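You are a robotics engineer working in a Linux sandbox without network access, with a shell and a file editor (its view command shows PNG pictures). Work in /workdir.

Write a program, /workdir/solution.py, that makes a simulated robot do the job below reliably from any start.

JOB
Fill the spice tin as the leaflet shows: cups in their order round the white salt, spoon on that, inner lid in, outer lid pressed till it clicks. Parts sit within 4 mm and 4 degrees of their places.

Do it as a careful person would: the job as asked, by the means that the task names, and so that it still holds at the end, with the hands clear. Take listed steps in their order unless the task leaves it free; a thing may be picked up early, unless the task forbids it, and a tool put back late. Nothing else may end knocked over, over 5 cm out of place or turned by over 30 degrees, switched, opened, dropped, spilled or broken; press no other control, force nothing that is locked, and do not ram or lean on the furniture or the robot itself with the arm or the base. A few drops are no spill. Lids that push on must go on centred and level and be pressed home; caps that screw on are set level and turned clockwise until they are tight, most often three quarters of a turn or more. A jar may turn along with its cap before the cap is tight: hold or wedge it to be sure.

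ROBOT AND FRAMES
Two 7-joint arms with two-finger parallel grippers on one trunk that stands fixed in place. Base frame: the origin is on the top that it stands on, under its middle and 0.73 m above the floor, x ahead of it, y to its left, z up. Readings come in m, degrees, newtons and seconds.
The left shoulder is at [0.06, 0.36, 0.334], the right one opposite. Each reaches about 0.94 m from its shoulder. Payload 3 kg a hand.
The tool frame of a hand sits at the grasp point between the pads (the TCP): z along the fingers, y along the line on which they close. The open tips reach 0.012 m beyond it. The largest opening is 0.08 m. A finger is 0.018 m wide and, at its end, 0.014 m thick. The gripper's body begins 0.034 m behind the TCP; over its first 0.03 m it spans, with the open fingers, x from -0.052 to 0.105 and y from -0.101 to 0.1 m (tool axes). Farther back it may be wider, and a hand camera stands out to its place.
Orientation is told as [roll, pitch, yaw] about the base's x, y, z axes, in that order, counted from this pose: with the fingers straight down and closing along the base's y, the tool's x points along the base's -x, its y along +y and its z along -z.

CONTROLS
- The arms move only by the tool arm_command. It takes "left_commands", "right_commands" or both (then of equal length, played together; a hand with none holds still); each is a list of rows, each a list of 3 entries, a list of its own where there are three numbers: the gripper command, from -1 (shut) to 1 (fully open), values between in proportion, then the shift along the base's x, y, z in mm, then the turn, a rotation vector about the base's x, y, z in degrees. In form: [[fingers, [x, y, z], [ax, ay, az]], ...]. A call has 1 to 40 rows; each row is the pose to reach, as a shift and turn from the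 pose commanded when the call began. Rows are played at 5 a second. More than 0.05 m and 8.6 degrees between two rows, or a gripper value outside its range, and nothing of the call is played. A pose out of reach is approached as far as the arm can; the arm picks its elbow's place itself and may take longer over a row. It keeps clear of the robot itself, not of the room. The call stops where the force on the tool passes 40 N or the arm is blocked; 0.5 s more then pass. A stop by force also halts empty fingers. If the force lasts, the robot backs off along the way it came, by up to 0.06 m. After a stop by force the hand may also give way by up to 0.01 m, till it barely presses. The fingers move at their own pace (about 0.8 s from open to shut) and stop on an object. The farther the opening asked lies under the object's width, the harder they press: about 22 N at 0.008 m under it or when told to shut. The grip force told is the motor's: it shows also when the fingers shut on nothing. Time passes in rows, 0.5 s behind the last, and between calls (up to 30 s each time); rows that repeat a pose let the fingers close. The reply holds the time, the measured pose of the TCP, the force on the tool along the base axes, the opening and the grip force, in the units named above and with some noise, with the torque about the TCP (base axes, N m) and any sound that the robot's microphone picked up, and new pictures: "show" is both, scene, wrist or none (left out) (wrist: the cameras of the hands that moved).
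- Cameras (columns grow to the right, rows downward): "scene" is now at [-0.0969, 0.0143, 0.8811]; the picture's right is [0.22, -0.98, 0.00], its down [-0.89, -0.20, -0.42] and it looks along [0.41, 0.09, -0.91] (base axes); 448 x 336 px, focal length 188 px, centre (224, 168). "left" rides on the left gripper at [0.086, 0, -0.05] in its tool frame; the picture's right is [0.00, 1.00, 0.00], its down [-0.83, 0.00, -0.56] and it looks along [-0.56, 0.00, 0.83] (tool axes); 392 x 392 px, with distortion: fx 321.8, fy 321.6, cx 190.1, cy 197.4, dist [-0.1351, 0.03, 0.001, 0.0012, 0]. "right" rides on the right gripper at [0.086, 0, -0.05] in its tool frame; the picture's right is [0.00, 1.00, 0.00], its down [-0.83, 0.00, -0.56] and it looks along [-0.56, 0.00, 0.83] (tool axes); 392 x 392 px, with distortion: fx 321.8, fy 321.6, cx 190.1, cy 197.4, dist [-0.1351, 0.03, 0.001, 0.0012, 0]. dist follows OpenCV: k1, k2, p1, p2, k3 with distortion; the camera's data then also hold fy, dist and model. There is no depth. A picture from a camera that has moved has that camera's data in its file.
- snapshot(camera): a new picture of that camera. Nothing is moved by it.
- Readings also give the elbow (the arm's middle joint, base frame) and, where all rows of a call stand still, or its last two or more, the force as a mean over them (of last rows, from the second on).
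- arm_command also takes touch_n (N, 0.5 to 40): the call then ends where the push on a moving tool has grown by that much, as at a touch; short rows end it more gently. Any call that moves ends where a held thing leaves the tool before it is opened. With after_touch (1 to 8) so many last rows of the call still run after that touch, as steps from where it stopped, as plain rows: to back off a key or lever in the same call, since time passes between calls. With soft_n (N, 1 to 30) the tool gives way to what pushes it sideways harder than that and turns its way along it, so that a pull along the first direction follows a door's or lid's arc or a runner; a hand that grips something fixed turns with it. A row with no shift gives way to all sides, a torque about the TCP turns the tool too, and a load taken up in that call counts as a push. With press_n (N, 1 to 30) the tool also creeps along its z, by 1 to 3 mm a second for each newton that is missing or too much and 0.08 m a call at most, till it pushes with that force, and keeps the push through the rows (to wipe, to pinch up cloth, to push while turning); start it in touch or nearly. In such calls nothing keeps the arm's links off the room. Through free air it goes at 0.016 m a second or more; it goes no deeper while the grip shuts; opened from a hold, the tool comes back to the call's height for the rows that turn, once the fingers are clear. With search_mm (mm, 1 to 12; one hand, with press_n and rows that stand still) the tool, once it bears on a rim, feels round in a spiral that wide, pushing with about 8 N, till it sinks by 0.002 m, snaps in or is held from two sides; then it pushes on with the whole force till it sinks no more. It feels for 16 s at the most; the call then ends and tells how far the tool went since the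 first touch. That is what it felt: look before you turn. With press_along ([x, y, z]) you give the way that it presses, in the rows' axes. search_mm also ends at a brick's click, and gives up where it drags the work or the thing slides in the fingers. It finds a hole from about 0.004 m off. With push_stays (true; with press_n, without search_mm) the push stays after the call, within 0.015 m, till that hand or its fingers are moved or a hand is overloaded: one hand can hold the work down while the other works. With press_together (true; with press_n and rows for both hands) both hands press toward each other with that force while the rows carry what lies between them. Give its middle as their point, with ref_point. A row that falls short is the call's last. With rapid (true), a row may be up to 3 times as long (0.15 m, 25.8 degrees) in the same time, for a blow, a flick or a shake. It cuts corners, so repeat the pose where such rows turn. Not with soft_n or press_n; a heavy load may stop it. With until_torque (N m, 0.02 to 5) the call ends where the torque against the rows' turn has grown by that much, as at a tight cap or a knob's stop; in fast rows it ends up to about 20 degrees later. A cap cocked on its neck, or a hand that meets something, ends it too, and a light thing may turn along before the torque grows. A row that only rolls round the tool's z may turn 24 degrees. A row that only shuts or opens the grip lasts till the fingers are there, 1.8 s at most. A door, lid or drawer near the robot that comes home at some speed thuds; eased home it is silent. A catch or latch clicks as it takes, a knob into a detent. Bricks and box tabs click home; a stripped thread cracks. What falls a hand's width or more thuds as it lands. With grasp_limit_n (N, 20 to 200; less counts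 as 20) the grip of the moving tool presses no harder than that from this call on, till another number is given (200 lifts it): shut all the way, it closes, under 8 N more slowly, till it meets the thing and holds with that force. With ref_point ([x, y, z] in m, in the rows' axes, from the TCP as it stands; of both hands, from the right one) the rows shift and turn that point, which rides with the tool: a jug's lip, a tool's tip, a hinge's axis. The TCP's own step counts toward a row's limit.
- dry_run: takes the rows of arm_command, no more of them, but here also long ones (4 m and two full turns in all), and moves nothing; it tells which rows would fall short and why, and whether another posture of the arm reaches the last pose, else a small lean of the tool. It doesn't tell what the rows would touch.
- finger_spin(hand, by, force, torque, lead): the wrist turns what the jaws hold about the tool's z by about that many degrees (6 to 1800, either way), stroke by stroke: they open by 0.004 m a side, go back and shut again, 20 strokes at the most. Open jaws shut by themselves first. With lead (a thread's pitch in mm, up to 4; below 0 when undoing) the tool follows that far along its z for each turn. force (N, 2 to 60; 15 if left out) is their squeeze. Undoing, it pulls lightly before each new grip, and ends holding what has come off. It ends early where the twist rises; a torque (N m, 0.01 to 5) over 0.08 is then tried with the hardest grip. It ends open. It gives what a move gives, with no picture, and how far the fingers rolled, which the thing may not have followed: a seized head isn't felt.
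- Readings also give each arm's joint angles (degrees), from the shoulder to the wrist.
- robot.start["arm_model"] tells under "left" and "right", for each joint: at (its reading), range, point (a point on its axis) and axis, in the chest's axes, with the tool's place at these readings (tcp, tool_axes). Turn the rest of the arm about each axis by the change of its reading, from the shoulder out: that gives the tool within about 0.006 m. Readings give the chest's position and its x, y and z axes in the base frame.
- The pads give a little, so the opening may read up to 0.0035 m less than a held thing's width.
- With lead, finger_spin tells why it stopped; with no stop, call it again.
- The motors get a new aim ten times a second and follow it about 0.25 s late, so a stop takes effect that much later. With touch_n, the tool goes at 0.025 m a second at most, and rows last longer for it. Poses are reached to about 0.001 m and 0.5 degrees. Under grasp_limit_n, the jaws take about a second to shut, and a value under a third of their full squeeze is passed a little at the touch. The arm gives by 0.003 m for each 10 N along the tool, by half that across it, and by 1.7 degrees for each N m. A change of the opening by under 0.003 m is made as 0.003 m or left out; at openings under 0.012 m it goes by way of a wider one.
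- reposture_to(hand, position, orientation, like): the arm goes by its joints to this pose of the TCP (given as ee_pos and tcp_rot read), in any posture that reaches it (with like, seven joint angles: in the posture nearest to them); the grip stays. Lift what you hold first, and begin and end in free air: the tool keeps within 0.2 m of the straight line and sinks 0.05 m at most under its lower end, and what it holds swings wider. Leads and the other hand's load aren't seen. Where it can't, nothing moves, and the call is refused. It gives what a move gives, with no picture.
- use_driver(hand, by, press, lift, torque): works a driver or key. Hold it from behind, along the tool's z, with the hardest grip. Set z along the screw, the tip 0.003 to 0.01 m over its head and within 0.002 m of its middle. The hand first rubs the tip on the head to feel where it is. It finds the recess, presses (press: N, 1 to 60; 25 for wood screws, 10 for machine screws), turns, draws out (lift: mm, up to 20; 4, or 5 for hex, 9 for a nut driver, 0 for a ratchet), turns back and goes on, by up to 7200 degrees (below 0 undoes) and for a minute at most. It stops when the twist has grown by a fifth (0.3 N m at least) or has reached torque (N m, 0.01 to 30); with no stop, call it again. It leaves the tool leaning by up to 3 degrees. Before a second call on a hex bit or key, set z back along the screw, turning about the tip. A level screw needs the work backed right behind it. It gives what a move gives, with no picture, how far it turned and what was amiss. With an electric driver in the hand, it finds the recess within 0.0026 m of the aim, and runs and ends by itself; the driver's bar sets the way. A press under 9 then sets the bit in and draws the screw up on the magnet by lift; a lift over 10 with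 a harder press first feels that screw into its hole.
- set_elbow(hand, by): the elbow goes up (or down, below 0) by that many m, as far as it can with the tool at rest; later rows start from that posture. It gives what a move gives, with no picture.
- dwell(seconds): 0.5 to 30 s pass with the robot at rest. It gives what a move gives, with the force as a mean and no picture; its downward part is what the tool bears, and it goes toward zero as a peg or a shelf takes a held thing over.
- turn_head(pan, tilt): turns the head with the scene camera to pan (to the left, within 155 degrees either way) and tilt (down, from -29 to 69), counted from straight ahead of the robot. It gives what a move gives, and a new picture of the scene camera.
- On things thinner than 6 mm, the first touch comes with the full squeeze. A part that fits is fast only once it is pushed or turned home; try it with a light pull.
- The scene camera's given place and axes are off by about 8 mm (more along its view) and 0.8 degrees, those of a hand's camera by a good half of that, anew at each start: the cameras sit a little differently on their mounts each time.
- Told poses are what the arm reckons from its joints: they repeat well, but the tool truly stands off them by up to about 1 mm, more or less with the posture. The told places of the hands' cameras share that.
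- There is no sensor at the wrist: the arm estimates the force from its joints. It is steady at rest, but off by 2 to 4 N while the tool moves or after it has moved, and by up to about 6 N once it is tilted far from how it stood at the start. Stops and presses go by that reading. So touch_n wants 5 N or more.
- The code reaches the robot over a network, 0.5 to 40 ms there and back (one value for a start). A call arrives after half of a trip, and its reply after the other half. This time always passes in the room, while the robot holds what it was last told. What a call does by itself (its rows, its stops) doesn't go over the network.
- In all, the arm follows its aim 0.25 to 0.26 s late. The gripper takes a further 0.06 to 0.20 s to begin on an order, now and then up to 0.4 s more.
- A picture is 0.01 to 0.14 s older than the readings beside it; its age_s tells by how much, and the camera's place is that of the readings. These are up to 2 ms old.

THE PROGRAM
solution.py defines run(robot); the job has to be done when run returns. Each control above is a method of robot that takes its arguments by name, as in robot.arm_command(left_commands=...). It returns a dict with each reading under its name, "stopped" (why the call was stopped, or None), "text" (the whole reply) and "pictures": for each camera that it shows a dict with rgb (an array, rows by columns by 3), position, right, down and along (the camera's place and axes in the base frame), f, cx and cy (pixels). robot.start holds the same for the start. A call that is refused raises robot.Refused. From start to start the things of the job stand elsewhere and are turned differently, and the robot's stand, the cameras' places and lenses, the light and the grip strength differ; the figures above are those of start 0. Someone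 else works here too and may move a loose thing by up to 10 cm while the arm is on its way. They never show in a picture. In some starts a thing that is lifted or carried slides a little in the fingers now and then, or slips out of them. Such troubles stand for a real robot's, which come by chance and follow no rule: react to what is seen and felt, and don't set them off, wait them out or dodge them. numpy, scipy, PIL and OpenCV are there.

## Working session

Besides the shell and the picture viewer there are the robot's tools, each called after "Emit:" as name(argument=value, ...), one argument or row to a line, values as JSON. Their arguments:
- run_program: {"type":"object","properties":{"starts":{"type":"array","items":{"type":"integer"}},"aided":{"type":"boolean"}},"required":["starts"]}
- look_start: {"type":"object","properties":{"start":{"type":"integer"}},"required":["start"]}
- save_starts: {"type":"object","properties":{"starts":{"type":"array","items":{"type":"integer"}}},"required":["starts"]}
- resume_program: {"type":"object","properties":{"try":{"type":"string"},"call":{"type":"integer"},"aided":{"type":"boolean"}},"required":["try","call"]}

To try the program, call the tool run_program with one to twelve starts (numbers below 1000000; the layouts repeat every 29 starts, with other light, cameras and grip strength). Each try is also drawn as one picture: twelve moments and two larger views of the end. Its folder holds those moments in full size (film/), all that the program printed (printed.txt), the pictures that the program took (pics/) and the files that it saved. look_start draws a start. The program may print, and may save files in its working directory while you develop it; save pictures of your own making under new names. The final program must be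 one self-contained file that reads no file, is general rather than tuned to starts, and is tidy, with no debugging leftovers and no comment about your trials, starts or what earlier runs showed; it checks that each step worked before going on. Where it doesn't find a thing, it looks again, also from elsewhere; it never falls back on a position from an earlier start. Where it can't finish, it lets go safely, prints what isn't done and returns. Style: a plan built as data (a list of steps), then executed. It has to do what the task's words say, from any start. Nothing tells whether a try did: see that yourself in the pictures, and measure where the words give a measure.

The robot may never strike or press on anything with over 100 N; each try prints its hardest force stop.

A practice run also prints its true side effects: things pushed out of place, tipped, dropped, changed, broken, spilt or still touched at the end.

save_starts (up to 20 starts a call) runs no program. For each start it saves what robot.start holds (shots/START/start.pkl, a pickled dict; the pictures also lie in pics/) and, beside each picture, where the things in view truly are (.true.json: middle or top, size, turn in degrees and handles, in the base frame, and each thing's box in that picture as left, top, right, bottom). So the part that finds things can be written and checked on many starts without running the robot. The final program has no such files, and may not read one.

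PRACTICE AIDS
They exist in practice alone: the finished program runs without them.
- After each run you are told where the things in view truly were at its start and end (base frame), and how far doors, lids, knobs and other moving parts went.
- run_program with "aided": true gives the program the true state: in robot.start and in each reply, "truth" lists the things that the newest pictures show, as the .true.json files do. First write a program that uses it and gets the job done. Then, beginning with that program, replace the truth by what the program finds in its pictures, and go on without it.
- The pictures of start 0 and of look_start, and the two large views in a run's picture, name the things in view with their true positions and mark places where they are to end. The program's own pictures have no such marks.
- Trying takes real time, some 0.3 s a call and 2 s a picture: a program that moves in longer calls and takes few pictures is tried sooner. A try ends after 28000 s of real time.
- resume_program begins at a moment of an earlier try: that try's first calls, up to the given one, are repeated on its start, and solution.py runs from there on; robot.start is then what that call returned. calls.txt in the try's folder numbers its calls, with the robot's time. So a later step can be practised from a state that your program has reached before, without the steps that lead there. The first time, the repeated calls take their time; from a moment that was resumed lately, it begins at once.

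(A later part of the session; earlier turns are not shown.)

```bash
cd /workdir; cat src/d_table.py
```

```text
# ---------------------------------------------------------------- the table

class Table:
    """Where the things are, as far as that is known."""

    def __init__(self):
        self.board, self.tin = Thing("board", BOARD), Thing("tin", TIN)
        self.cups = [Thing(name, CUP) for name in CUP_BEARINGS]
        self.salt = self.cups[0]
        self.spoon, self.rest = Thing("spoon", SPOON), Thing("spoon rest", REST)
        self.inner_lid, self.outer_lid = Thing("inner lid", INNER_LID), Thing("outer lid", OUTER_LID)
        self.parts = self.cups + [self.spoon, self.inner_lid, self.outer_lid]
        self.corrections = Counter()

    def place_of(self, part):
        place = self.tin.top + (part.shape.seat - TIN.height) * UP
        slot = CUP_BEARINGS.get(part.name)
        return place if slot is None else place + CUP_CIRCLE * heading(slot)

    def in_tin(self, part):
        return part.top is not None and self.tin.top is not None and gap(part.top, self.tin.top) < 0.075

    def by_wall(self, part):
        """Whether a part is a cup in the tin's ring, where the wall hides much of it."""
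        return part.shape is CUP and self.in_tin(part) and gap(part.top, self.tin.top) > 0.025

    def in_place(self, part):
        if not self.in_tin(part):
            return False
        miss = part.top - self.place_of(part)
        turned = abs(wrap(part.yaw - SPOON_BEARING)) if part.shape is SPOON else 0
        share = TOLERANCE_SHARES[min(self.corrections[part], len(TOLERANCE_SHARES) - 1)]
        off = max(np.hypot(*miss[:2]), abs(miss[2]))
        return off < share * TOLERANCE and turned < share * TURN_TOLERANCE and not part.leans()

    def spoon_on_salt(self):
        return (self.in_tin(self.spoon) and self.in_tin(self.salt)
                and gap(self.spoon.top, self.salt.top) < 0.012 and self.spoon.top[2] < self.salt.top[2])

    def blocked(self, part):
        """Whether another cup stands in a cup's place."""
        return part.shape is CUP and any(gap(cup.top, self.place_of(part)) < 0.053
                                         for cup in self.cups if cup is not part and self.in_tin(cup))

    def move_tin(self, seen):
        """Takes over a new sighting of the tin; what is in it goes along."""
        for part in filter(self.in_tin, self.parts):
            part.top = part.top + seen.top - self.tin.top
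        self.tin.adopt(seen)

    def things(self, but=None):
        """The things that may be in the way of handling a part."""
        things = self.parts + [self.tin]
        if but is None or but.shape is not SPOON or but.top[2] < BOARD_TOP + SPOON.height + REST.height / 2:
            things.append(self.rest)
        return [thing for thing in things if thing.top is not None and (but is None or thing.name != but.name)]

    def room(self, poses, tips, part=None):
        """The least distance to anything but the part from the hand, with these further points, at these poses."""
        points = np.vstack([pose.pos + np.vstack([HAND_POINTS, tips]) @ pose.axes.T for pose in poses])
        lowest = min((pose.pos + HAND_POINTS @ pose.axes.T)[:, 2].min() for pose in poses)
        x, y, z = (points - at_height(self.board.top, 0)).T
        leaflet = np.maximum((z - LEAFLET_SLOPE * (x - BOARD_HALF[0])) / np.hypot(1, LEAFLET_SLOPE),
                             np.abs(y) - LEAFLET_HALF_WIDTH)
        fixed = [leaflet.min(), SIDE_WALL + y.min(), 0.008 + lowest - BOARD_TOP]
        return min(fixed + [thing.distance(points).min() for thing in self.things(part)])

    def inset(self, points):
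        """How far each point lies inside the board's edge."""
        return (BOARD_HALF - np.abs((points - self.board.top) @ self.board.frame())[..., :2]).min(-1)

    def floored(self, points):
        """Points brought to the height of what a small thing would stand on there."""
        in_tin = np.linalg.norm((points - self.tin.top)[..., :2], axis=-1) < 0.075
        floors = BOARD_TOP * (self.inset(points) > -0.009) + (CUP.seat - CUP.height) * in_tin
        return points * [1, 1, 0] + floors[..., None] * UP

    def stances(self, part):
        """The ways in which a part may stand about where it is: on the board, on the table or over the edge."""
        borne = self.inset(part.top + part.span() * spokes(48)) > -0.005
        ways = part.stances(BOARD_TOP) + part.stances(0) * (not borne.all())
        if 0 < borne.mean() < 1:
            slope = np.degrees(np.arctan2(BOARD_TOP, part.span() * (1 + max(0, np.cos(np.pi * borne.mean())))))
            axis = turn(lean_towards(bearing(-spokes(48)[borne].mean(0)), slope)) @ UP
            ways.append(Thing(part.name, part.shape, part.rise(axis) * UP, axis))
        return [way.shifted(at_height(part.top, 0)) for way in ways]

    def can_stand(self, part):
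        """Whether a part neither sinks into the board nor floats beside it."""
        inset, heights = self.inset(part.foot()), part.foot()[:, 2]
        sinks = ((inset > 0.005) & (heights < BOARD_TOP - 0.003)).any()
        return not sinks and (heights.min() < 0.002 or (inset > -0.005).mean() >= 0.5)

    def spots(self, step):
        """A grid over the board and the table round it, up to the leaflet."""
        return grid(at_height(self.board.top, 0) - [0.04, 0, 0], BOARD_HALF[0] + 0.05, BOARD_HALF[1] + 0.11, step)

    # Finding the things in pictures

    def find_board(self, views):
        """Finds the board where a rectangle of its size covers the most teal; tells whether there is such a place."""
        points = grid(np.array([0.35, 0, BOARD_TOP]), 0.4, 0.75, 0.005)
        teal = np.zeros(points.shape[:2])
        for view in views:
            teal = np.maximum(teal, np.multiply(*view.read(view.pixels(points), view.teal)))
        cover = cv2.blur(teal, tuple(int(side) + 1 for side in BOARD_HALF[::-1] / 0.0025), borderType=cv2.BORDER_CONSTANT)
        if cover.max() < 0.3:
            return False
        guess = Thing("board", BOARD, points[cover > 0.997 * cover.max()].mean(0))
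        self.board.adopt(fit(views, guess, SPIN, (0.015, 0.008, 0.004))[0])
        return True

    def find_tin(self, views):
        """The tin's rough place. Under its outer lid it shows as that."""
        guesses = self.tin.stances(BOARD_TOP) + self.outer_lid.stances(BOARD_TOP + OUTER_LID.seat - OUTER_LID.height)
        for score, seen in search(views, guesses, self.spots(0.003), 0.002)[:1]:
            if score > 0.5:
                return Thing("tin", TIN, at_height(seen.top, BOARD_TOP + TIN.height))
        raise Trouble("the tin was not found")

    def find_lid(self, lid, views):
        """Looks for a lid that lies flat or over the board's edge, then for one that leans on something."""
        seat = BOARD_TOP + lid.shape.seat - lid.shape.height
        flat = lid.stances(BOARD_TOP) + lid.stances(0, (0, 6)) + lid.stances(seat)
        leaning = [guess for floor in (BOARD_TOP, BOARD_TOP + CUP.seat, self.tin.top[2])
                   for guess in lid.stances(floor, (0, 8, 16, 25, 35))]
        rival = self.outer_lid.top if lid is self.inner_lid else None
        for guesses in (flat, leaning):
            for score, guess in search(views, guesses, self.spots(0.003), 0.0015):
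                mistaken = (gap(guess.top, self.tin.top) < 0.05 and guess.top[2] < self.place_of(lid)[2] - 0.003
                            or rival is not None and gap(guess.top, rival) < 0.03)
                seen = self.sight(views, guess) if score > 0.5 and not mistaken else None
                if seen:
                    return seen
        return None

    def find_cups(self, views, inside):
        """Finds the missing cups round the tin and in it, and tells them apart by their spices."""
        found = []
        for pictures, spots, shape, least in ((views, self.spots(0.0025), CUP, 0.45),
                                              (inside, grid(self.tin.top, 0.065, 0.065, 0.002), MOUTH, 0.55)):
            bests = search(pictures, Thing("cup", shape).stances(0, (0, 22)), self.floored(spots))
            found += [(score, cup, pictures) for score, cup in bests
                      if score > least and (gap(cup.top, self.tin.top) < 0.1) == (pictures is inside)]
        missing = [cup for cup in self.cups if cup.top is None]
        known, seen, costs = [cup for cup in self.cups if cup not in missing], [], []
        for score, cup, pictures in sorted(found, key=lambda entry: -entry[0]):
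            misses = spice_misses(pictures, cup, [other.name for other in missing])
            if misses.min() < 0.06 and all(gap(cup.top, other.top) > 0.045 for other in known + seen):
                seen.append(self.sight(pictures, cup) or cup)
                costs.append(misses + 0.15 * (1 - score))
        not_found = np.full((len(missing), len(missing)), 0.13)
        for cup, pick in zip(missing, linear_sum_assignment(np.vstack([*costs, not_found]).T)[1]):
            cup.adopt(seen[pick] if pick < len(seen) else None)

    def find_spoon(self, views, inside):
        """Looks for round bowls, and among them for the one with a handle: first by its colour, then by any edges."""
        guesses = [Thing("spoon", SPOON, -BOWL_OFFSET * heading(yaw), UP, yaw) for yaw in range(0, 360, 8)]
        places = []
        for pictures, spots, floors in ((views, self.spots(0.002), (0, REST.height)),
                                        (inside, grid(self.tin.top, 0.08, 0.08, 0.001), (0.02, CUP.height))):
            ways = [way for floor in floors for way in Thing("bowl", BOWL).stances(floor)]
            bowls = [bowl.top for _, bowl in search(pictures, ways, self.floored(spots))[:60]]
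            places += [(pictures, np.array([bowls]))] if bowls else []
        for tint in (View.wood, copy):
            found = [(score, guess, pictures) for pictures, bowls in places
                     for score, guess in search(list(map(tint, pictures)), guesses, bowls)[:1] if score > 0.55]
            if found:
                _, guess, pictures = max(found, key=lambda entry: entry[0])
                return self.sight(pictures, guess)
        return None

    def recognise(self, views, inside):
        """Looks for the parts that are missing. Inside: the views that look into the tin."""
        for lid in (self.outer_lid, self.inner_lid):
            if lid.top is None:
                lid.adopt(self.find_lid(lid, views))
        if any(cup.top is None for cup in self.cups):
            self.find_cups(views, inside)
        if self.spoon.top is None:
            self.spoon.adopt(self.find_spoon(views, inside))
            if self.rest.top is None and self.spoon.top is not None and not self.in_tin(self.spoon):
                self.rest.adopt(self.spoon.shifted(-SPOON.height * UP))

    def sight(self, views, part):
        """The part as the views show it near where it should be, or None."""
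        if self.in_tin(part) and part.top[2] < self.tin.top[2]:
            views = [view.into(self.tin) for view in views]
        if part.shape is SPOON:
            guesses = [part.moved(turned * SPIN[2]) for turned in range(-12, 13, 4)]
            return refine([view.wood() for view in views], guesses) or refine(views, guesses)
        if self.in_tin(part):
            return refine(views, [Thing(part.name, MOUTH, part.top, part.axis) if part.shape is CUP else part])
        if tilt(part.axis) > 7.5 and self.inset(part.top) > 0.01 or part.foot()[:, 2].min() > 0.02:
            return refine(views, self.stances(part) + [part])
        return refine(views, self.stances(part), self.can_stand)

    def tin_stands(self, view):
        """Whether the tin and the cups in it show where they should."""
        shifts = grid(0, 0.012, 0.012, 0.001).reshape(-1, 3)
        rims = [self.tin.rim(), self.tin.top + TIN_FLOOR] + [cup.rim() for cup in self.cups if self.in_place(cup)]
        scores = sum(match([view], rim[::3], shifts, 0.0008) for rim in rims)
        return scores.max() > 0.42 and np.linalg.norm(shifts[scores.argmax()]) < 0.0055
```

```bash
cd /workdir; cat src/e_job.py
```

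```text
# ---------------------------------------------------------------- the job

# Rough grip: for setting a part out first. Inspected: the parts that a look into the tin checks after each move.
Step = namedtuple("Step", "name parts grip rough_grip inspected press")
Move = namedtuple("Move", "arm grip yaw lean")
Hold = namedtuple("Hold", "part grip origin seen_at")


class Job:
    """The two arms at work on the table."""

    def __init__(self, robot):
        self.robot, self.table = robot, Table()
        self.left, self.right = self.arms = Arm(robot, "left"), Arm(robot, "right")
        self.tours = cycle(TOUR_SHIFTS)
        self.surveyed = False
        self.measured_by = None
        self.already_set_out = []
        self.clicked = False

    def done(self, part):
        return self.table.in_place(part) and (self.clicked or part is not self.table.outer_lid)

    # Looking round

    def park(self, arm):
        board = self.table.board.top
        beside = -0.36 if board is None else min(-0.36, board[1] - 0.43)
        park = Pose([0.3, 0.7, 0.24], 45) if arm is self.left else Pose([0.62, beside, 0.29])
        if gap(arm.aim.pos, park.pos) > 0.01:
            arm.travel(park)

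    def use(self, arm):
        self.park(self.right if arm is self.left else self.left)
        return arm

    def find_board(self):
        for arm in self.arms:
            self.park(arm)
        views = [View(self.robot.snapshot(camera="scene")["pictures"]["scene"])]
        for pan in (0, -35, 35):
            if self.table.find_board(views):
                return
            views.append(View(self.robot.turn_head(pan=pan, tilt=60)["pictures"]["scene"]))
        raise Trouble("the board was not found")

    def measure_tin(self, arm, tin):
        """Finds the tin's exact place as this arm reckons it, and how the arm's camera sits."""
        self.use(arm).stand_over(tin.top)
        poses = []
        for swing, distance, lean, aside in TIN_VIEWS:
            yaw = arm.outward(tin.top) + swing
            poses.append(Pose(tin.top + aside * heading(yaw + 90), yaw, lean_towards(yaw, lean)).backed(distance))
        seen = calibrate(arm, list(arm.tour(poses)), tin)
        if seen:
            self.table.move_tin(seen)
        elif self.table.tin.top is None or not arm.mount.any():
            raise Trouble("the tin's rim was not seen well enough")
        self.measured_by = arm

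    def look_into_tin(self, arm):
        """A view from straight above the tin."""
        top = self.table.tin.top
        poses = [Pose(top + 0.11 * UP + 0.035 * heading(yaw), yaw, lean_towards(yaw, 34))
                 for yaw in arm.outward(top) + np.array([0, -45, 45])]
        for view in arm.tour(pose for pose in poses if self.table.room([pose], finger_points(0.08)) > 0.01):
            return view
        raise Trouble("there is no way to look into the tin")

    def survey(self, step):
        """Finds the tin and the parts of this and later steps; for what it misses, it looks again from elsewhere."""
        table = self.table
        if table.board.top is None:
            self.find_board()
        for part in table.parts:
            if part in step.parts + step.inspected or not self.done(part):
                part.adopt(None)
        for _ in TOUR_SHIFTS:
            arm, middle = self.use(self.left), table.board.top * [0, 1, 0] + next(self.tours)
            views = list(arm.tour(Pose(middle + spot, yaw, lean_towards(yaw, lean)) for spot, yaw, lean in TOUR))
            table.find_board(views)
            self.measure_tin(arm, table.find_tin(views))
            table.find_board(views)
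            table.recognise(views, [self.look_into_tin(arm).into(table.tin)])
            if all(part.top is not None for part in table.parts):
                break
        self.surveyed, self.already_set_out = True, []

    def inspect(self, arm, parts):
        """Finds anew those of the parts that are in the tin, measured from its rim in the same view."""
        table, known, parts = self.table, copy(self.table.tin), list(filter(self.table.in_tin, parts))
        view = self.look_into_tin(arm)
        seen = refine([view], [known])
        if seen is None or gap(seen.top, known.top) > 0.004:
            raise Trouble("the tin has moved")
        table.move_tin(seen)
        for part in parts:
            part.adopt(None)
        table.recognise([], [view.into(seen)])
        if gap(seen.top, known.top) < 0.0012:
            table.move_tin(known)
        for part in parts:
            if part.top is None:
                raise Trouble(f"the {part.name} is not to be seen in the tin")

    def confirm(self, arm, part):
        """Corrects a part's place by a look from where the hand stands."""
        known = copy(part)
        part.adopt(self.table.sight([arm.look()], known))
        if part.top is None:
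            raise Trouble(f"the {part.name} is not where it was")
        if np.linalg.norm(part.top - known.top) > 0.007 or part.leans() != known.leans():
            raise Rethink(f"the {part.name} lies otherwise than it seemed")

    # Choosing a move

    def moves(self, arm, part, grip, margin):
        """The ways to take a part that keep a margin to other things, the plainest first."""
        table, found = self.table, []
        outward = arm.outward(part.top)
        fingers = NO_POINTS if table.in_tin(part) else finger_points(max(grip.approach, grip.size[1]))
        yaws = outward + np.arange(-90, 91, 15) if grip.yaw is None else part.yaw + grip.yaw + np.array([0, 180])
        if table.by_wall(part):
            yaws = bearing(part.top - table.tin.top) + np.array([0, 180])
        for yaw in wrap(yaws, outward):
            for lean in grip.leans:
                pose = grasp_pose(part, grip, yaw, lean)
                if not arm.suits(pose):
                    continue
                hover = pose.backed(HOVER)
                room = table.room([pose, pose.backed(HOVER / 2), hover, arm.gate(hover, TRAVEL_HEIGHT)], fingers, part)
                if room >= margin:
                    cost = np.linalg.norm(pose.lean) + 0.08 * abs(yaw - outward) - 600 * min(room, 0.02)
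                    found.append((cost, Move(arm, grip, yaw, lean)))
        return [move for _, move in sorted(found, key=lambda entry: entry[0])]

    def choose(self, arm, part, grip, margin, goal_for):
        """The first move that the arm can make, with reach to spare if that can be, and the pose that it ends in."""
        choice = None, None
        for move in self.moves(arm, part, grip, margin)[:16]:
            pose = grasp_pose(part, *move[1:])
            goal = goal_for(pose)
            if goal is None:
                continue
            self.use(arm).stand_over(part.top)
            if arm.can_carry(pose, goal, 0.014):
                return move, goal
            if choice[0] is None and arm.can_carry(pose, goal, 0.006):
                choice = move, goal
        return choice

    def tin_goal(self, arm, part, pose):
        """The tool pose that sets a part, held at a pose, in its place."""
        place = self.table.place_of(part)
        outward = arm.outward(place)
        slot = CUP_BEARINGS.get(part.name)
        if part.shape is SPOON:
            swings = [wrap(SPOON_BEARING - part.yaw + pose.yaw, outward) - pose.yaw]
            lead = SPOON_LEAD * gap(part.top, pose.pos) * heading(SPOON_BEARING)
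            place = at_height((place + self.table.salt.top) / 2 + lead, place[2])
        elif slot is not None:
            swings = sorted(wrap(np.array([slot, slot + 180]), outward) - pose.yaw, key=lambda s: abs(s + pose.yaw - outward))
        else:
            swings = outward - pose.yaw + np.array([0, -40, 40, -80, 80])
        goals = (carried(pose, part, place, swing) for swing in swings)
        return next((goal for goal in goals if arm.suits(goal) and self.table.room([goal], NO_POINTS, part) > 0), None)

    def free_goal(self, arm, step, part, margin, pose):
        """The tool pose that sets a part down on the board, at a spot from which it can go into the tin."""
        table, found = self.table, []
        others = [thing for thing in table.things() if thing is not part]
        for spot in grid(table.board.top, *(BOARD_HALF - part.span() - 0.02), 0.028).reshape(-1, 3):
            place = at_height(spot, BOARD_TOP + part.shape.height)
            free = min(gap(place, thing.top) - thing.span() for thing in others) - part.span()
            if free < 0.02 or not 0.34 < arm.reach(place) < 0.6 or spot[0] > table.board.top[0] + 0.1:
                continue
            for swing in arm.outward(place) - pose.yaw + np.array([0, -45, 45, -85, 85]):
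                goal = carried(pose, part, place, swing)
                if arm.suits(goal) and arm.suits(goal.backed(HOVER)):
                    room = table.room([goal, goal.backed(HOVER / 2)], finger_points(step.rough_grip.approach), part)
                    if room >= margin:
                        score = min(room, 0.02) + 0.3 * min(free, 0.06) - 0.02 * gap(place, part.top) - 0.00003 * abs(swing)
                        found.append((score, goal, Thing(part.name, part.shape, place, UP, part.yaw + swing)))
        for _, goal, moved in sorted(found, key=lambda entry: -entry[0])[:60]:
            if any(self.tin_goal(hand, moved, grasp_pose(moved, step.grip, move.yaw, move.lean))
                   for hand in self.arms for move in self.moves(hand, moved, step.grip, 0.004)):
                return goal
        return None

    # Taking and setting down

    def take(self, part, move):
        """Goes down to a part, looking twice on the way, and grips it."""
        arm, grip = move.arm, move.grip
        self.table.corrections[part] += self.table.in_tin(part)
        if self.measured_by is not arm:
            self.measure_tin(arm, self.table.tin)
            arm.stand_over(part.top)
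        arm.width = min(grip.approach, grip.release) if self.table.in_tin(part) else grip.approach
        arm.travel(grasp_pose(part, *move[1:]).backed(HOVER))
        for distance, stride in ((max(0.04, 0.7 * part.span()), 0.005), (0, 0.002)):
            if not self.table.by_wall(part):
                self.confirm(arm, part)
            pose = grasp_pose(part, *move[1:]).backed(distance)
            targets = arm.nudges(pose) if self.table.in_tin(part) and not distance else [pose]
            if not any(arm.approach(target, stride) for target in targets):
                raise Trouble(f"the hand did not get to the {part.name}")
        arm.set_jaws(grip.hold)
        centred = pose.axes[:, :2] if grip.hold > grip.approach else pose.axes[:, 1:2]
        part.top = part.top + centred @ centred.T @ (arm.pose.pos - pose.pos)
        arm.held = Hold(part, grip, pose, arm.pose)
        self.check_hold(arm)

    def lift(self, arm):
        """Lifts the held part; one that lies under the pedestal's bulge is drawn out first."""
        part = arm.held.part
        pull = arm.pushed_out(part.top, PEDESTAL_ROOM + part.span()) - part.top
        origin = arm.held.origin.shifted(pull)
        arm.held = arm.held._replace(origin=origin)
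        if pull.any():
            arm.play(arm.path([arm.aim.shifted(0.003 * UP), origin.shifted(0.003 * UP)], 0.004, 2))
        arm.move(arm.aim.shifted(0.015 * UP), origin.lifted())
        self.check_hold(arm)

    def check_hold(self, arm):
        """Checks that the part is still in the fingers, and moves it along with them."""
        part, before = arm.held.part, arm.held.seen_at
        if not arm.holds():
            raise Trouble(f"the {part.name} is not in the fingers")
        change = arm.pose.rot @ before.rot.T
        part.top, part.axis = arm.pose.pos + change @ (part.top - before.pos), change @ part.axis
        part.yaw = bearing(change @ heading(part.yaw))
        arm.held = arm.held._replace(seen_at=arm.pose)

    def carry(self, arm, goal):
        """Carries the held part to a pose, no higher than it has to go."""
        part = arm.held.part
        tips = np.vstack([finger_points(arm.opening), (part.foot() - arm.pose.pos) @ arm.pose.axes])
        for height in np.linspace(0.07, TRAVEL_HEIGHT, 11):
            route = arm.route(arm.aim, goal, height)
            if self.table.room(arm.path(route[:2], 0.02, 10)[1:], tips, part) > 0.008 + 0.15 * part.span():
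                break
        arm.move(*route)
        self.check_hold(arm)

    def set_down(self, arm, goal):
        """Lowers the held part till it rests; tells how far above the goal that is."""
        if arm.approach(goal.shifted(0.005 * UP)):
            arm.feel(goal.shifted(-0.006 * UP), 0.001)
        self.check_hold(arm)
        return arm.pose.pos[2] - goal.pos[2]

    def press_home(self, arm, snaps):
        """Presses the held lid down till more snaps than these have been heard."""
        for force in (12, 20, 30):
            arm.press(force)
            self.check_hold(arm)
            self.clicked = arm.snaps > snaps
            if self.clicked:
                return
        raise Trouble("the outer lid did not click")

    def let_go(self, arm):
        arm.set_jaws(arm.held.grip.release)
        arm.held = None
        clear = arm.aim.shifted(0.012 * UP)
        arm.play(arm.path([clear], 0.004, 2))
        arm.move(clear.backed(HOVER - 0.012))

    def set_out(self, arm, step, part, margin):
        """Moves a part to a free spot on the board; tells whether there was a way to."""
        grip = step.grip if self.table.in_tin(part) else step.rough_grip
        move, goal = self.choose(arm, part, grip, margin, lambda pose: self.free_goal(arm, step, part, margin, pose))
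        if move is None:
            return False
        pose = grasp_pose(part, *move[1:])
        place = goal.pos + goal.rot @ pose.rot.T @ (part.top - pose.pos)
        self.take(part, move)
        self.lift(arm)
        goal = carried(arm.pose, part, place, goal.yaw - arm.pose.yaw)
        self.carry(arm, goal.shifted(0.03 * UP))
        if self.set_down(arm, goal) > 0.02:
            raise Trouble(f"something is in the way of the {part.name}")
        self.let_go(arm)
        part.top, part.axis = place, UP
        self.already_set_out.append(part)
        self.confirm(arm, part)
        return True

    def put_in(self, arm, step, part):
        """Takes a part and sets it in its place; tells whether there was a way to."""
        table = self.table
        move, goal = self.choose(arm, part, step.grip, 0.0015, lambda pose: self.tin_goal(arm, part, pose))
        if move is None:
            return False
        self.take(part, move)
        self.lift(arm)
        place, snaps = table.place_of(part), arm.snaps
        self.carry(arm, goal.shifted((table.tin.top[2] + 0.016 + part.shape.height - place[2]) * UP))
        if step.inspected:
            view = arm.look()
            if not table.tin_stands(view):
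                raise Trouble("the tin has moved")
            if part is table.spoon:
                part.top = part.top + slide_of(view, part) / 2  # Only half, as a slide up or down looks the same.
        goal = self.tin_goal(arm, part, arm.pose)
        if goal is None:
            raise Trouble(f"the {part.name} lies askew in the fingers")
        off_wall = 0.04 * (table.tin.top - place)
        arm.move(goal.at(at_height(goal.pos + off_wall, arm.aim.pos[2])))
        if not any(self.set_down(arm, target) < 0.0035 for target in arm.nudges(goal)):
            raise Trouble(f"the {part.name} does not go down into its place")
        if step.press:
            self.press_home(arm, snaps)
        self.let_go(arm)
        part.top, part.axis = place, UP
        if step.inspected:
            self.inspect(arm, step.inspected)
        else:
            self.confirm(arm, part)
            part.top = place
        return True

    def trim(self, arm, step):
        """Brings the salt and the spoon on it into place by turning and shifting the cup; tells whether that can be."""
        table, salt, spoon = self.table, self.table.salt, self.table.spoon
        swing = np.clip(wrap(SPOON_BEARING - spoon.yaw), -90, 90)
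        offset = turn(swing * UP) @ at_height(spoon.top - salt.top, 0)
        if np.linalg.norm(offset) > 0.005 and abs(swing) < 2 and table.in_place(salt) and table.corrections[spoon] % 2:
            return False
        place = table.place_of(salt) - min(0.4, 0.0027 / np.linalg.norm(offset)) * offset
        move, _ = self.choose(arm, salt, OVER_SPOON, 0.0015, lambda pose: carried(pose, salt, place, swing))
        if move is None:
            return False
        table.corrections[spoon] += 1
        self.take(salt, move)
        goal = carried(arm.pose, salt, place, swing)
        arm.move(arm.aim.shifted(0.004 * UP))
        self.set_down(arm, goal)
        self.let_go(arm)
        self.inspect(arm, step.inspected)
        return True

    def advance(self, step):
        """Moves the first part that has a clear way: with the left arm and with ample room, if that can be.

        A part goes to a free spot first if it leans, can't be taken from above, or is in the tin out of turn.
        """
        table = self.table
        undone = [part for part in step.parts if not self.done(part)]
        for arm, margin, part in product(self.arms, (0.012, 0.003), undone):
            if part.top is None or table.blocked(part) and not table.in_tin(part):
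                continue
            if part in (table.salt, table.spoon) and table.spoon_on_salt() and self.trim(arm, step):
                return
            ready = not part.leans() and not table.blocked(part)
            if ready and self.put_in(arm, step, part):
                return
            helps = not ready or step.rough_grip is not step.grip and part not in self.already_set_out
            if helps and self.set_out(arm, step, part, margin):
                return
        raise Trouble(f"the {undone[0].name} " + ("was not found" if undone[0].top is None else "is out of reach"))

    def make_safe(self):
        """Puts back what is still held and takes the hands up."""
        for arm in self.arms:
            if arm.held:
                part, origin = arm.held.part, arm.held.origin
                if arm.holds() and gap(arm.pose.pos, origin.pos) > 0.01:
                    with self.reporting():
                        arm.move(*arm.route(arm.aim, origin.lifted()))
                        arm.feel(origin.shifted(0.01 * UP), 0.005)
                if arm.holds():
                    arm.feel(arm.aim.at(at_height(arm.aim.pos, 0.012)))
                part.adopt(None)
                self.let_go(arm)
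            elif arm.aim.pos[2] < 0.15:
                arm.move(arm.aim.backed(HOVER / 2))

    @contextmanager
    def reporting(self):
        """Tells of a trouble and goes on; after it, the table has to be looked over again."""
        try:
            yield
        except (Trouble, self.robot.Refused) as trouble:
            print("Trouble:", trouble)
            self.surveyed = self.surveyed and isinstance(trouble, Rethink)

    def pending(self, plan):
        return next((step for step in plan if not all(map(self.done, step.parts))), None)

    def execute(self, plan):
        """Works at the first step that is not done and checked, till there is none or it has used up its tries."""
        step, tries = plan[0], Counter()
        while step and tries[step.name] < 2 * len(step.parts) + SPARE_TRIES:
            tries[step.name] += 1
            with self.reporting():
                if not self.surveyed:
                    self.survey(step)
                if step is self.pending(plan):
                    self.advance(step)
                step = self.pending(plan)
                continue
            with self.reporting():
                self.make_safe()


def build_plan(table):
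    """The steps in their order. Within a step, a part that has no clear way waits for the others."""
    contents = table.cups + [table.spoon]
    return [Step("cups", table.cups, INSIDE_CUP, ROUND_CUP, inspected=contents, press=False),
            Step("spoon", [table.spoon], SPOON_HANDLE, SPOON_ENDS, inspected=contents, press=False),
            Step("inner lid", [table.inner_lid], INNER_KNOB, INNER_KNOB, inspected=[], press=False),
            Step("outer lid", [table.outer_lid], OUTER_KNOB, OUTER_KNOB, inspected=[], press=True)]


def run(robot):
    job = Job(robot)
    job.execute(build_plan(job.table))
    for arm in job.arms:
        with job.reporting():
            job.park(arm)
    undone = [part.name for part in job.table.parts if not job.done(part)]
    print("Not done: " + ", ".join(undone) if undone else "The tin is filled and closed.")
```

Emit:
run_program(
  starts=[82,90,91,92,93,94,95,96,97,98],
)

```text
start 82: the program ran to its end; ended at 647 s after 380 calls; force stops 1, the hardest at 41 N; side effects: none; picture: runs/051_start82/film.png
truly, at the start (base frame, m): spice tin middle [0.346, -0.12, 0.047], turned -90.0 degrees; salt cup middle [0.418, 0.223, 0.031], turned 66.0 degrees; turmeric cup middle [0.174, 0.005, 0.031], turned -10.0 degrees; nigella cup middle [0.341, 0.2, 0.031], turned -90.0 degrees; chilli cup middle [0.473, 0.036, 0.031], turned 132.0 degrees; fennel cup middle [0.21, 0.117, 0.031], turned -1.0 degrees; rock salt cup middle [0.453, 0.121, 0.031], turned -22.0 degrees; cumin cup middle [0.168, 0.188, 0.031], turned -8.0 degrees; inner lid middle [0.439, -0.331, 0.023], turned 92.0 degrees; glass-topped lid middle [0.229, -0.496, 0.028], turned 9.0 degrees; spice tin leaflet middle [0.646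, -0.12, 0.133], turned -90.0 degrees
truly, at the end (base frame, m): spice tin middle [0.346, -0.12, 0.047], turned -90.0 degrees; salt cup middle [0.347, -0.12, 0.035], turned 29.0 degrees; turmeric cup middle [0.402, -0.119, 0.035], turned 62.0 degrees; nigella cup middle [0.375, -0.168, 0.035], turned -122.0 degrees; chilli cup middle [0.319, -0.168, 0.035], turned 20.0 degrees; fennel cup middle [0.289, -0.12, 0.035], turned 58.0 degrees; rock salt cup middle [0.318, -0.071, 0.035], turned -51.0 degrees; cumin cup middle [0.375, -0.07, 0.035], turned -71.0 degrees; spice spoon middle [0.346, -0.118, 0.041], turned -89.0 degrees; inner lid middle [0.346, -0.119, 0.065], turned 127.0 degrees; glass-topped lid middle [0.346, -0.12, 0.091], turned 55.0 degrees; red towel middle [0.271, 0.378, 0.025], its own corners [[0.364, 0.306, 0.001], [0.257, 0.398, 0.001], [0.221, 0.312, 0.001], [0.352, 0.422, 0.001]], 21% lying open
The tin is filled and closed.

start 90: the program ran to its end; ended at 911 s after 589 calls; force stops 0; side effects: none; picture: runs/051_start90/film.png
truly, at the start (base frame, m): spice tin middle [0.346, 0.08, 0.047], turned -90.0 degrees; salt cup middle [0.459, 0.46, 0.031], turned -41.0 degrees; turmeric cup middle [0.291, 0.314, 0.031], turned 27.0 degrees; nigella cup middle [0.165, 0.283, 0.031], turned 16.0 degrees; chilli cup middle [0.497, 0.15, 0.031], turned -159.0 degrees; fennel cup middle [0.377, 0.48, 0.028], turned 95.0 degrees; rock salt cup middle [0.397, 0.345, 0.031], turned -176.0 degrees; cumin cup middle [0.525, 0.363, 0.031], turned -138.0 degrees; inner lid middle [0.443, -0.112, 0.023], turned -90.0 degrees; glass-topped lid middle [0.204, -0.145, 0.031], turned 94.0 degrees; red towel middle [0.271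, 0.578, 0.025], its own corners [[0.364, 0.506, 0.001], [0.257, 0.598, 0.001], [0.221, 0.512, 0.001], [0.352, 0.622, 0.001]], 21% lying open
truly, at the end (base frame, m): spice tin middle [0.346, 0.08, 0.047], turned -90.0 degrees; salt cup middle [0.346, 0.08, 0.035], turned -100.0 degrees; turmeric cup middle [0.404, 0.08, 0.035], turned 53.0 degrees; nigella cup middle [0.374, 0.031, 0.035], turned 76.0 degrees; chilli cup middle [0.317, 0.031, 0.035], turned 93.0 degrees; fennel cup middle [0.291, 0.081, 0.035], turned -102.0 degrees; rock salt cup middle [0.318, 0.128, 0.035], turned 128.0 degrees; cumin cup middle [0.374, 0.128, 0.035], turned 100.0 degrees; spice spoon middle [0.345, 0.081, 0.041], turned -88.0 degrees; inner lid middle [0.347, 0.079, 0.065], turned -78.0 degrees; glass-topped lid middle [0.346, 0.08, 0.091], turned 123.0 degrees; red towel middle [0.271, 0.578, 0.025], its own corners [[0.364, 0.506, 0.001], [0.257, 0.598, 0.001], [0.221, 0.512, 0.001], [0.352, 0.622, 0.001]], 21% lying open
Trouble: the fennel lies otherwise than it seemed
Trouble: the inner lid does not go down into its place
Trouble: the inner lid does not go down into its place
The tin is filled and closed.

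start 91: the program ran to its end; ended at 632 s after 367 calls; force stops 0; side effects: none; picture: runs/051_start91/film.png
truly, at the start (base frame, m): spice tin middle [0.308, -0.103, 0.047], turned 87.0 degrees; salt cup middle [0.419, 0.224, 0.031], turned -136.0 degrees; turmeric cup middle [0.205, 0.065, 0.031], turned -67.0 degrees; nigella cup middle [0.514, 0.192, 0.031], turned 174.0 degrees; chilli cup middle [0.501, -0.096, 0.031], turned 18.0 degrees; fennel cup middle [0.148, 0.166, 0.027], turned 14.0 degrees; rock salt cup middle [0.411, 0.116, 0.031], turned -172.0 degrees; cumin cup middle [0.321, 0.154, 0.031], turned -144.0 degrees; spice spoon middle [0.251, 0.205, 0.025], turned -90.0 degrees; inner lid middle [0.443, -0.312, 0.023], turned -90.0 degrees; glass-topped lid middle [0.225, -0.495, 0.028], turned 96.0 degrees; spice tin leaflet middle [0.646, -0.12, 0.133], turned -90.0 degrees
truly, at the end (base frame, m): spice tin middle [0.308, -0.104, 0.047], turned 87.0 degrees; salt cup middle [0.308, -0.105, 0.035], turned -177.0 degrees; turmeric cup middle [0.365, -0.103, 0.035], turned -3.0 degrees; nigella cup middle [0.336, -0.152, 0.035], turned 133.0 degrees; chilli cup middle [0.281, -0.152, 0.035], turned -72.0 degrees; fennel cup middle [0.252, -0.104, 0.035], turned 164.0 degrees; rock salt cup middle [0.28, -0.054, 0.035], turned 162.0 degrees; cumin cup middle [0.336, -0.055, 0.035], turned 133.0 degrees; spice spoon middle [0.308, -0.103, 0.041], turned -90.0 degrees; inner lid middle [0.309, -0.105, 0.065], turned -51.0 degrees; glass-topped lid middle [0.308, -0.104, 0.091], turned 138.0 degrees; red towel middle [0.271, 0.378, 0.025], its own corners [[0.364, 0.306, 0.001], [0.257, 0.398, 0.001], [0.221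, 0.312, 0.001], [0.351, 0.423, 0.001]], 21% lying open
The tin is filled and closed.

start 92: the program ran to its end; ended at 663 s after 380 calls; force stops 0; side effects: none; picture: runs/051_start92/film.png
truly, at the start (base frame, m): spice tin middle [0.333, 0.096, 0.047], turned -18.0 degrees; salt cup middle [0.433, 0.485, 0.027], turned -75.0 degrees; turmeric cup middle [0.149, 0.156, 0.028], turned -40.0 degrees; nigella cup middle [0.341, 0.4, 0.031], turned -90.0 degrees; chilli cup middle [0.492, 0.071, 0.031], turned 110.0 degrees; fennel cup middle [0.28, 0.301, 0.031], turned 141.0 degrees; rock salt cup middle [0.482, 0.371, 0.031], turned -29.0 degrees; cumin cup middle [0.516, 0.451, 0.031], turned -170.0 degrees; spice spoon middle [0.251, 0.405, 0.025], turned -90.0 degrees; inner lid middle [0.443, -0.112, 0.023], turned -90.0 degrees; glass-topped lid middle [0.222, -0.132, 0.031], turned 86.0 degrees; spice tin leaflet middle [0.646, 0.08, 0.133], turned -90.0 degrees; red towel middle [0.271, 0.578, 0.025], its own corners [[0.364, 0.506, 0.001], [0.257, 0.598, 0.001], [0.221, 0.512, 0.001], [0.351, 0.623, 0.001]], 21% lying open; teal styling board middle [0.351, 0.08, 0.006], turned -90.0 degrees
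truly, at the end (base frame, m): spice tin middle [0.333, 0.096, 0.047], turned -18.0 degrees; salt cup middle [0.334, 0.095, 0.035], turned -130.0 degrees; turmeric cup middle [0.389, 0.096, 0.035], turned 112.0 degrees; nigella cup middle [0.361, 0.048, 0.035], turned -53.0 degrees; chilli cup middle [0.304, 0.047, 0.035], turned 24.0 degrees; fennel cup middle [0.276, 0.096, 0.035], turned -85.0 degrees; rock salt cup middle [0.305, 0.145, 0.035], turned -90.0 degrees; cumin cup middle [0.361, 0.144, 0.035], turned 60.0 degrees; spice spoon middle [0.333, 0.097, 0.041], turned -90.0 degrees; inner lid middle [0.334, 0.096, 0.065], turned -83.0 degrees; glass-topped lid middle [0.333, 0.096, 0.091], turned 114.0 degrees; red towel middle [0.271, 0.578, 0.025], its own corners [[0.364, 0.506, 0.001], [0.257, 0.598, 0.001], [0.221, 0.512, 0.001], [0.351, 0.623, 0.001]], 21% lying open
The tin is filled and closed.

start 93: the program ran to its end; ended at 695 s after 437 calls; force stops 0; side effects: none; picture: runs/051_start93/film.png
truly, at the start (base frame, m): spice tin middle [0.336, 0.078, 0.047], turned -91.0 degrees; salt cup middle [0.417, 0.456, 0.031], turned -43.0 degrees; turmeric cup middle [0.194, 0.143, 0.031], turned 38.0 degrees; nigella cup middle [0.161, 0.256, 0.031], turned 42.0 degrees; chilli cup middle [0.493, 0.3, 0.031], turned 151.0 degrees; rock salt cup middle [0.528, 0.391, 0.031], turned 20.0 degrees; cumin cup middle [0.334, 0.314, 0.031], turned -91.0 degrees; inner lid middle [0.431, -0.115, 0.023], turned -91.0 degrees; glass-topped lid middle [0.235, -0.29, 0.031], turned 86.0 degrees; red towel middle [0.271, 0.578, 0.025], its own corners [[0.364, 0.506, 0.001], [0.257, 0.598, 0.001], [0.221, 0.512, 0.001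], [0.352, 0.622, 0.001]], 21% lying open
truly, at the end (base frame, m): spice tin middle [0.337, 0.079, 0.047], turned -91.0 degrees; salt cup middle [0.338, 0.08, 0.035], turned -103.0 degrees; turmeric cup middle [0.395, 0.079, 0.035], turned 111.0 degrees; nigella cup middle [0.367, 0.03, 0.035], turned 40.0 degrees; chilli cup middle [0.31, 0.03, 0.035], turned 40.0 degrees; fennel cup middle [0.281, 0.079, 0.035], turned -12.0 degrees; rock salt cup middle [0.31, 0.128, 0.035], turned -44.0 degrees; cumin cup middle [0.366, 0.128, 0.035], turned 159.0 degrees; spice spoon middle [0.339, 0.081, 0.041], turned -90.0 degrees; inner lid middle [0.338, 0.079, 0.065], turned -84.0 degrees; glass-topped lid middle [0.337, 0.079, 0.091], turned 122.0 degrees; red towel middle [0.271, 0.578, 0.025], its own corners [[0.364, 0.506, 0.001], [0.257, 0.598, 0.001], [0.221, 0.512, 0.001], [0.352, 0.622, 0.001]], 21% lying open
The tin is filled and closed.

start 94: the program ran to its end; ended at 565 s after 324 calls; force stops 0; side effects: none; picture: runs/051_start94/film.png
truly, at the start (base frame, m): spice tin middle [0.365, -0.117, 0.047], turned 83.0 degrees; salt cup middle [0.519, 0.149, 0.031], turned -13.0 degrees; turmeric cup middle [0.253, 0.117, 0.031], turned -124.0 degrees; nigella cup middle [0.171, 0.07, 0.031], turned 2.0 degrees; chilli cup middle [0.348, 0.041, 0.031], turned -2.0 degrees; fennel cup middle [0.194, -0.162, 0.031], turned 28.0 degrees; rock salt cup middle [0.431, 0.115, 0.031], turned -90.0 degrees; cumin cup middle [0.341, 0.115, 0.031], turned -90.0 degrees; spice spoon middle [0.251, 0.205, 0.025], turned -90.0 degrees; inner lid middle [0.443, -0.312, 0.023], turned -90.0 degrees; glass-topped lid middle [0.247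, -0.486, 0.031], turned -97.0 degrees; spice tin leaflet middle [0.646, -0.12, 0.133], turned -90.0 degrees; red towel middle [0.271, 0.378, 0.025], its own corners [[0.364, 0.306, 0.001], [0.257, 0.398, 0.001], [0.221, 0.312, 0.001], [0.352, 0.422, 0.001]], 21% lying open; teal styling board middle [0.351, -0.12, 0.006], turned -90.0 degrees
truly, at the end (base frame, m): spice tin middle [0.366, -0.117, 0.047], turned 83.0 degrees; salt cup middle [0.367, -0.119, 0.035], turned -46.0 degrees; turmeric cup middle [0.423, -0.115, 0.035], turned -72.0 degrees; nigella cup middle [0.395, -0.166, 0.035], turned 10.0 degrees; chilli cup middle [0.336, -0.165, 0.035], turned -75.0 degrees; fennel cup middle [0.31, -0.114, 0.035], turned 40.0 degrees; rock salt cup middle [0.338, -0.068, 0.035], turned -117.0 degrees; cumin cup middle [0.393, -0.067, 0.035], turned -170.0 degrees; spice spoon middle [0.366, -0.117, 0.041], turned -89.0 degrees; inner lid middle [0.367, -0.116, 0.065], turned -44.0 degrees; glass-topped lid middle [0.366, -0.117, 0.091], turned -24.0 degrees; red towel middle [0.271, 0.378, 0.025], its own corners [[0.364, 0.306, 0.001], [0.257, 0.398, 0.001], [0.221, 0.312, 0.001], [0.352, 0.422, 0.001]], 21% lying open
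The tin is filled and closed.

start 95: the program ran to its end; ended at 120 s after 203 calls; force stops 0; side effects: none; picture: runs/051_start95/film.png
truly, at the start (base frame, m): spice tin middle [0.346, 0.08, 0.047], turned -90.0 degrees; salt cup middle [0.473, 0.492, 0.025], turned -165.0 degrees; turmeric cup middle [0.147, 0.255, 0.027], turned 64.0 degrees; nigella cup middle [0.51, 0.398, 0.031], turned -94.0 degrees; chilli cup middle [0.382, 0.234, 0.031], turned 117.0 degrees; fennel cup middle [0.187, 0.342, 0.031], turned 3.0 degrees; rock salt cup middle [0.203, 0.155, 0.031], turned 175.0 degrees; cumin cup middle [0.377, 0.327, 0.031], turned -161.0 degrees; inner lid middle [0.443, -0.112, 0.023], turned -90.0 degrees; glass-topped lid middle [0.216, -0.144, 0.031], turned -169.0 degrees; red towel middle [0.271, 0.578, 0.025], its own corners [[0.364, 0.506, 0.001], [0.257, 0.598, 0.001], [0.221, 0.512, 0.001], [0.352, 0.622, 0.001]], 21% lying open
truly, at the end (base frame, m): spice tin middle [0.346, 0.08, 0.047], turned -90.0 degrees; salt cup middle [0.406, 0.41, 0.031], turned 10.0 degrees; turmeric cup middle [0.147, 0.255, 0.027], turned 64.0 degrees; nigella cup middle [0.51, 0.398, 0.031], turned -94.0 degrees; chilli cup middle [0.382, 0.234, 0.031], turned 117.0 degrees; fennel cup middle [0.187, 0.342, 0.031], turned 3.0 degrees; rock salt cup middle [0.203, 0.155, 0.031], turned 175.0 degrees; cumin cup middle [0.377, 0.327, 0.031], turned -161.0 degrees; inner lid middle [0.443, -0.112, 0.023], turned -90.0 degrees; glass-topped lid middle [0.216, -0.144, 0.031], turned -169.0 degrees; red towel middle [0.271, 0.578, 0.025], its own corners [[0.364, 0.506, 0.001], [0.257, 0.598, 0.001], [0.221, 0.512, 0.001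], [0.352, 0.622, 0.001]], 21% lying open; teal styling board middle [0.351, 0.08, 0.006], turned -90.0 degrees; spice tin leaflet middle [0.646, 0.097, 0.133], turned -90.0 degrees
Trouble: the left arm did not get through: the pose is out of reach
Trouble: the left arm did not get through: the pose is out of reach
Trouble: the tin was not found
Trouble: the left arm did not get through: the pose is out of reach
Trouble: the tin was not found
Trouble: the left arm did not get through: the pose is out of reach
Trouble: the tin was not found
Trouble: the left arm did not get through: the pose is out of reach
Trouble: the tin was not found
Trouble: the left arm did not get through: the pose is out of reach
Trouble: the tin was not found
Trouble: the left arm did not get through: the pose is out of reach
Trouble: the tin was not found
Trouble: the left arm did not get through: the pose is out of reach
Trouble: the tin was not found
Trouble: the left arm did not get through: the pose is out of reach
Trouble: the tin was not found
Trouble: the left arm did not get through: the pose is out of reach
Trouble: the tin was not found
Trouble: the left arm did not get through: the pose is out of reach
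Trouble: the tin was not found
Trouble: the left arm did not get through: the pose is out of reach
Trouble: the tin was not found
Trouble: the left arm did not get through: the pose is out of reach
Trouble: the tin was not found
Trouble: the tin was not found
Trouble: the tin was not found
Trouble: the tin was not found
Trouble: the tin was not found
Trouble: the tin was not found
Trouble: the tin was not found
Trouble: the tin was not found
Trouble: the tin was not found
Trouble: the tin was not found
Trouble: the left arm did not get through: the pose is out of reach
Not done: salt, turmeric, nigella, chilli, fennel, rock salt, cumin, spoon, inner lid, outer lid

start 96: the program ran to its end; ended at 652 s after 389 calls; force stops 1, the hardest at 40 N; side effects: none; picture: runs/051_start96/film.png
truly, at the start (base frame, m): spice tin middle [0.348, -0.013, 0.047], turned -92.0 degrees; salt cup middle [0.404, 0.369, 0.031], turned 58.0 degrees; turmeric cup middle [0.149, 0.141, 0.031], turned 52.0 degrees; nigella cup middle [0.294, 0.321, 0.031], turned 180.0 degrees; chilli cup middle [0.335, 0.13, 0.031], turned -41.0 degrees; fennel cup middle [0.507, 0.348, 0.031], turned -72.0 degrees; rock salt cup middle [0.414, 0.271, 0.031], turned 17.0 degrees; cumin cup middle [0.327, 0.224, 0.031], turned -90.0 degrees; inner lid middle [0.427, -0.203, 0.023], turned -90.0 degrees; glass-topped lid middle [0.229, -0.259, 0.031], turned -2.0 degrees; spice tin leaflet middle [0.642, -0.033, 0.133], turned -91.0 degrees; red towel middle [0.271, 0.478, 0.025], its own corners [[0.364, 0.406, 0.001], [0.257, 0.498, 0.001], [0.221, 0.412, 0.001], [0.351, 0.523, 0.001]], 21% lying open; teal styling board middle [0.336, -0.011, 0.006], turned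 -90.0 degrees
truly, at the end (base frame, m): spice tin middle [0.254, 0.005, 0.047], turned -93.0 degrees; salt cup middle [0.255, 0.005, 0.035], turned -4.0 degrees; turmeric cup middle [0.312, 0.005, 0.035], turned 127.0 degrees; nigella cup middle [0.283, -0.044, 0.035], turned 157.0 degrees; chilli cup middle [0.228, -0.044, 0.035], turned -58.0 degrees; fennel cup middle [0.198, 0.006, 0.035], turned -66.0 degrees; rock salt cup middle [0.226, 0.055, 0.035], turned -28.0 degrees; cumin cup middle [0.284, 0.053, 0.035], turned 177.0 degrees; spice spoon middle [0.255, 0.007, 0.041], turned -90.0 degrees; inner lid middle [0.255, 0.005, 0.065], turned -94.0 degrees; glass-topped lid middle [0.254, 0.005, 0.091], turned 29.0 degrees; red towel middle [0.271, 0.478, 0.025], its own corners [[0.364, 0.406, 0.001], [0.257, 0.498, 0.001], [0.221, 0.412, 0.001], [0.351, 0.523, 0.001]], 21% lying open; spoon rest middle [0.237, 0.314, 0.016], turned -90.0 degrees
Trouble: the tin's rim was not seen well enough
The tin is filled and closed.

start 97: the program ran to its end; ended at 391 s after 312 calls; force stops 0; side effects: none; picture: runs/051_start97/film.png
truly, at the start (base frame, m): spice tin middle [0.31, -0.107, 0.047], turned 174.0 degrees; salt cup middle [0.431, 0.2, 0.031], turned -90.0 degrees; turmeric cup middle [0.254, 0.118, 0.031], turned 127.0 degrees; nigella cup middle [0.427, 0.111, 0.031], turned 107.0 degrees; chilli cup middle [0.473, 0.023, 0.031], turned -86.0 degrees; fennel cup middle [0.528, 0.191, 0.031], turned -171.0 degrees; rock salt cup middle [0.446, 0.288, 0.026], turned 170.0 degrees; cumin cup middle [0.148, 0.106, 0.027], turned 42.0 degrees; inner lid middle [0.443, -0.312, 0.023], turned -90.0 degrees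; glass-topped lid middle [0.251, -0.434, 0.031], turned 90.0 degrees; spice tin leaflet middle [0.652, -0.096, 0.133], turned -90.0 degrees; teal styling board middle [0.351, -0.12, 0.006], turned -90.0 degrees; red towel middle [0.271, 0.378, 0.025], its own corners [[0.364, 0.306, 0.001], [0.257, 0.398, 0.001], [0.221, 0.312, 0.001], [0.352, 0.422, 0.001]], 21% lying open
truly, at the end (base frame, m): spice tin middle [0.31, -0.107, 0.047], turned 174.0 degrees; salt cup middle [0.311, -0.107, 0.035], turned -128.0 degrees; turmeric cup middle [0.367, -0.107, 0.035], turned 179.0 degrees; nigella cup middle [0.339, -0.156, 0.035], turned 81.0 degrees; chilli cup middle [0.283, -0.156, 0.035], turned 178.0 degrees; fennel cup middle [0.254, -0.106, 0.035], turned -151.0 degrees; rock salt cup middle [0.282, -0.058, 0.035], turned 150.0 degrees; cumin cup middle [0.148, 0.106, 0.027], turned 42.0 degrees; spice spoon middle [0.251, 0.205, 0.025], turned -90.0 degrees; inner lid middle [0.443, -0.312, 0.023], turned -90.0 degrees; glass-topped lid middle [0.251, -0.434, 0.031], turned 90.0 degrees; red towel middle [0.271, 0.378, 0.025], its own corners [[0.364, 0.306, 0.001], [0.257, 0.398, 0.001], [0.221, 0.312, 0.001], [0.352, 0.422, 0.001]], 21% lying open
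Trouble: the left arm did not get through: the pose is out of reach
Trouble: the left arm did not get through: the pose is out of reach
Trouble: the tin was not found
Trouble: the left arm did not get through: the pose is out of reach
Trouble: the tin was not found
Trouble: the left arm did not get through: the pose is out of reach
Trouble: the tin was not found
Trouble: the left arm did not get through: the pose is out of reach
Trouble: the tin was not found
Trouble: the left arm did not get through: the pose is out of reach
Trouble: the tin was not found
Trouble: the left arm did not get through: the pose is out of reach
Trouble: the tin was not found
Trouble: the left arm did not get through: the pose is out of reach
Trouble: the tin was not found
Trouble: the left arm did not get through: the pose is out of reach
Trouble: the tin was not found
Trouble: the left arm did not get through: the pose is out of reach
Trouble: the tin was not found
Trouble: the left arm did not get through: the pose is out of reach
Trouble: the tin was not found
Trouble: the left arm did not get through: the pose is out of reach
Trouble: the tin was not found
Trouble: the left arm did not get through: the pose is out of reach
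Trouble: the tin was not found
Trouble: the left arm did not get through: the pose is out of reach
Trouble: the tin was not found
Trouble: the left arm did not get through: the pose is out of reach
Trouble: the tin was not found
Trouble: the left arm did not get through: the pose is out of reach
Not done: salt, turmeric, nigella, chilli, fennel, rock salt, cumin, spoon, inner lid, outer lid

start 98: the program ran to its end; ended at 579 s after 330 calls; force stops 0; side effects: none; picture: runs/051_start98/film.png
truly, at the start (base frame, m): spice tin middle [0.344, 0.105, 0.047], turned -90.0 degrees; salt cup middle [0.338, 0.432, 0.031], turned 168.0 degrees; turmeric cup middle [0.51, 0.425, 0.031], turned 15.0 degrees; nigella cup middle [0.426, 0.348, 0.031], turned 54.0 degrees; chilli cup middle [0.49, 0.159, 0.031], turned -150.0 degrees; fennel cup middle [0.182, 0.07, 0.031], turned -170.0 degrees; rock salt cup middle [0.182, 0.252, 0.031], turned -163.0 degrees; inner lid middle [0.437, -0.088, 0.023], turned -90.0 degrees; glass-topped lid middle [0.208, -0.134, 0.031], turned 39.0 degrees; red towel middle [0.271, 0.578, 0.025], its own corners [[0.364, 0.506, 0.001], [0.257, 0.598, 0.001], [0.221, 0.512, 0.001], [0.352, 0.622, 0.001]], 21% lying open
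truly, at the end (base frame, m): spice tin middle [0.344, 0.106, 0.047], turned -90.0 degrees; salt cup middle [0.345, 0.104, 0.035], turned 112.0 degrees; turmeric cup middle [0.402, 0.108, 0.035], turned 8.0 degrees; nigella cup middle [0.374, 0.057, 0.035], turned -3.0 degrees; chilli cup middle [0.317, 0.057, 0.035], turned 101.0 degrees; fennel cup middle [0.289, 0.105, 0.035], turned -148.0 degrees; rock salt cup middle [0.317, 0.154, 0.035], turned 133.0 degrees; cumin cup middle [0.373, 0.154, 0.035], turned -136.0 degrees; spice spoon middle [0.346, 0.106, 0.041], turned -90.0 degrees; inner lid middle [0.345, 0.106, 0.065], turned -82.0 degrees; glass-topped lid middle [0.344, 0.106, 0.091], turned 70.0 degrees; red towel middle [0.271, 0.578, 0.024], its own corners [[0.364, 0.506, 0.001], [0.257, 0.598, 0.001], [0.221, 0.512, 0.001], [0.352, 0.623, 0.001]], 21% lying open
The tin is filled and closed.
```

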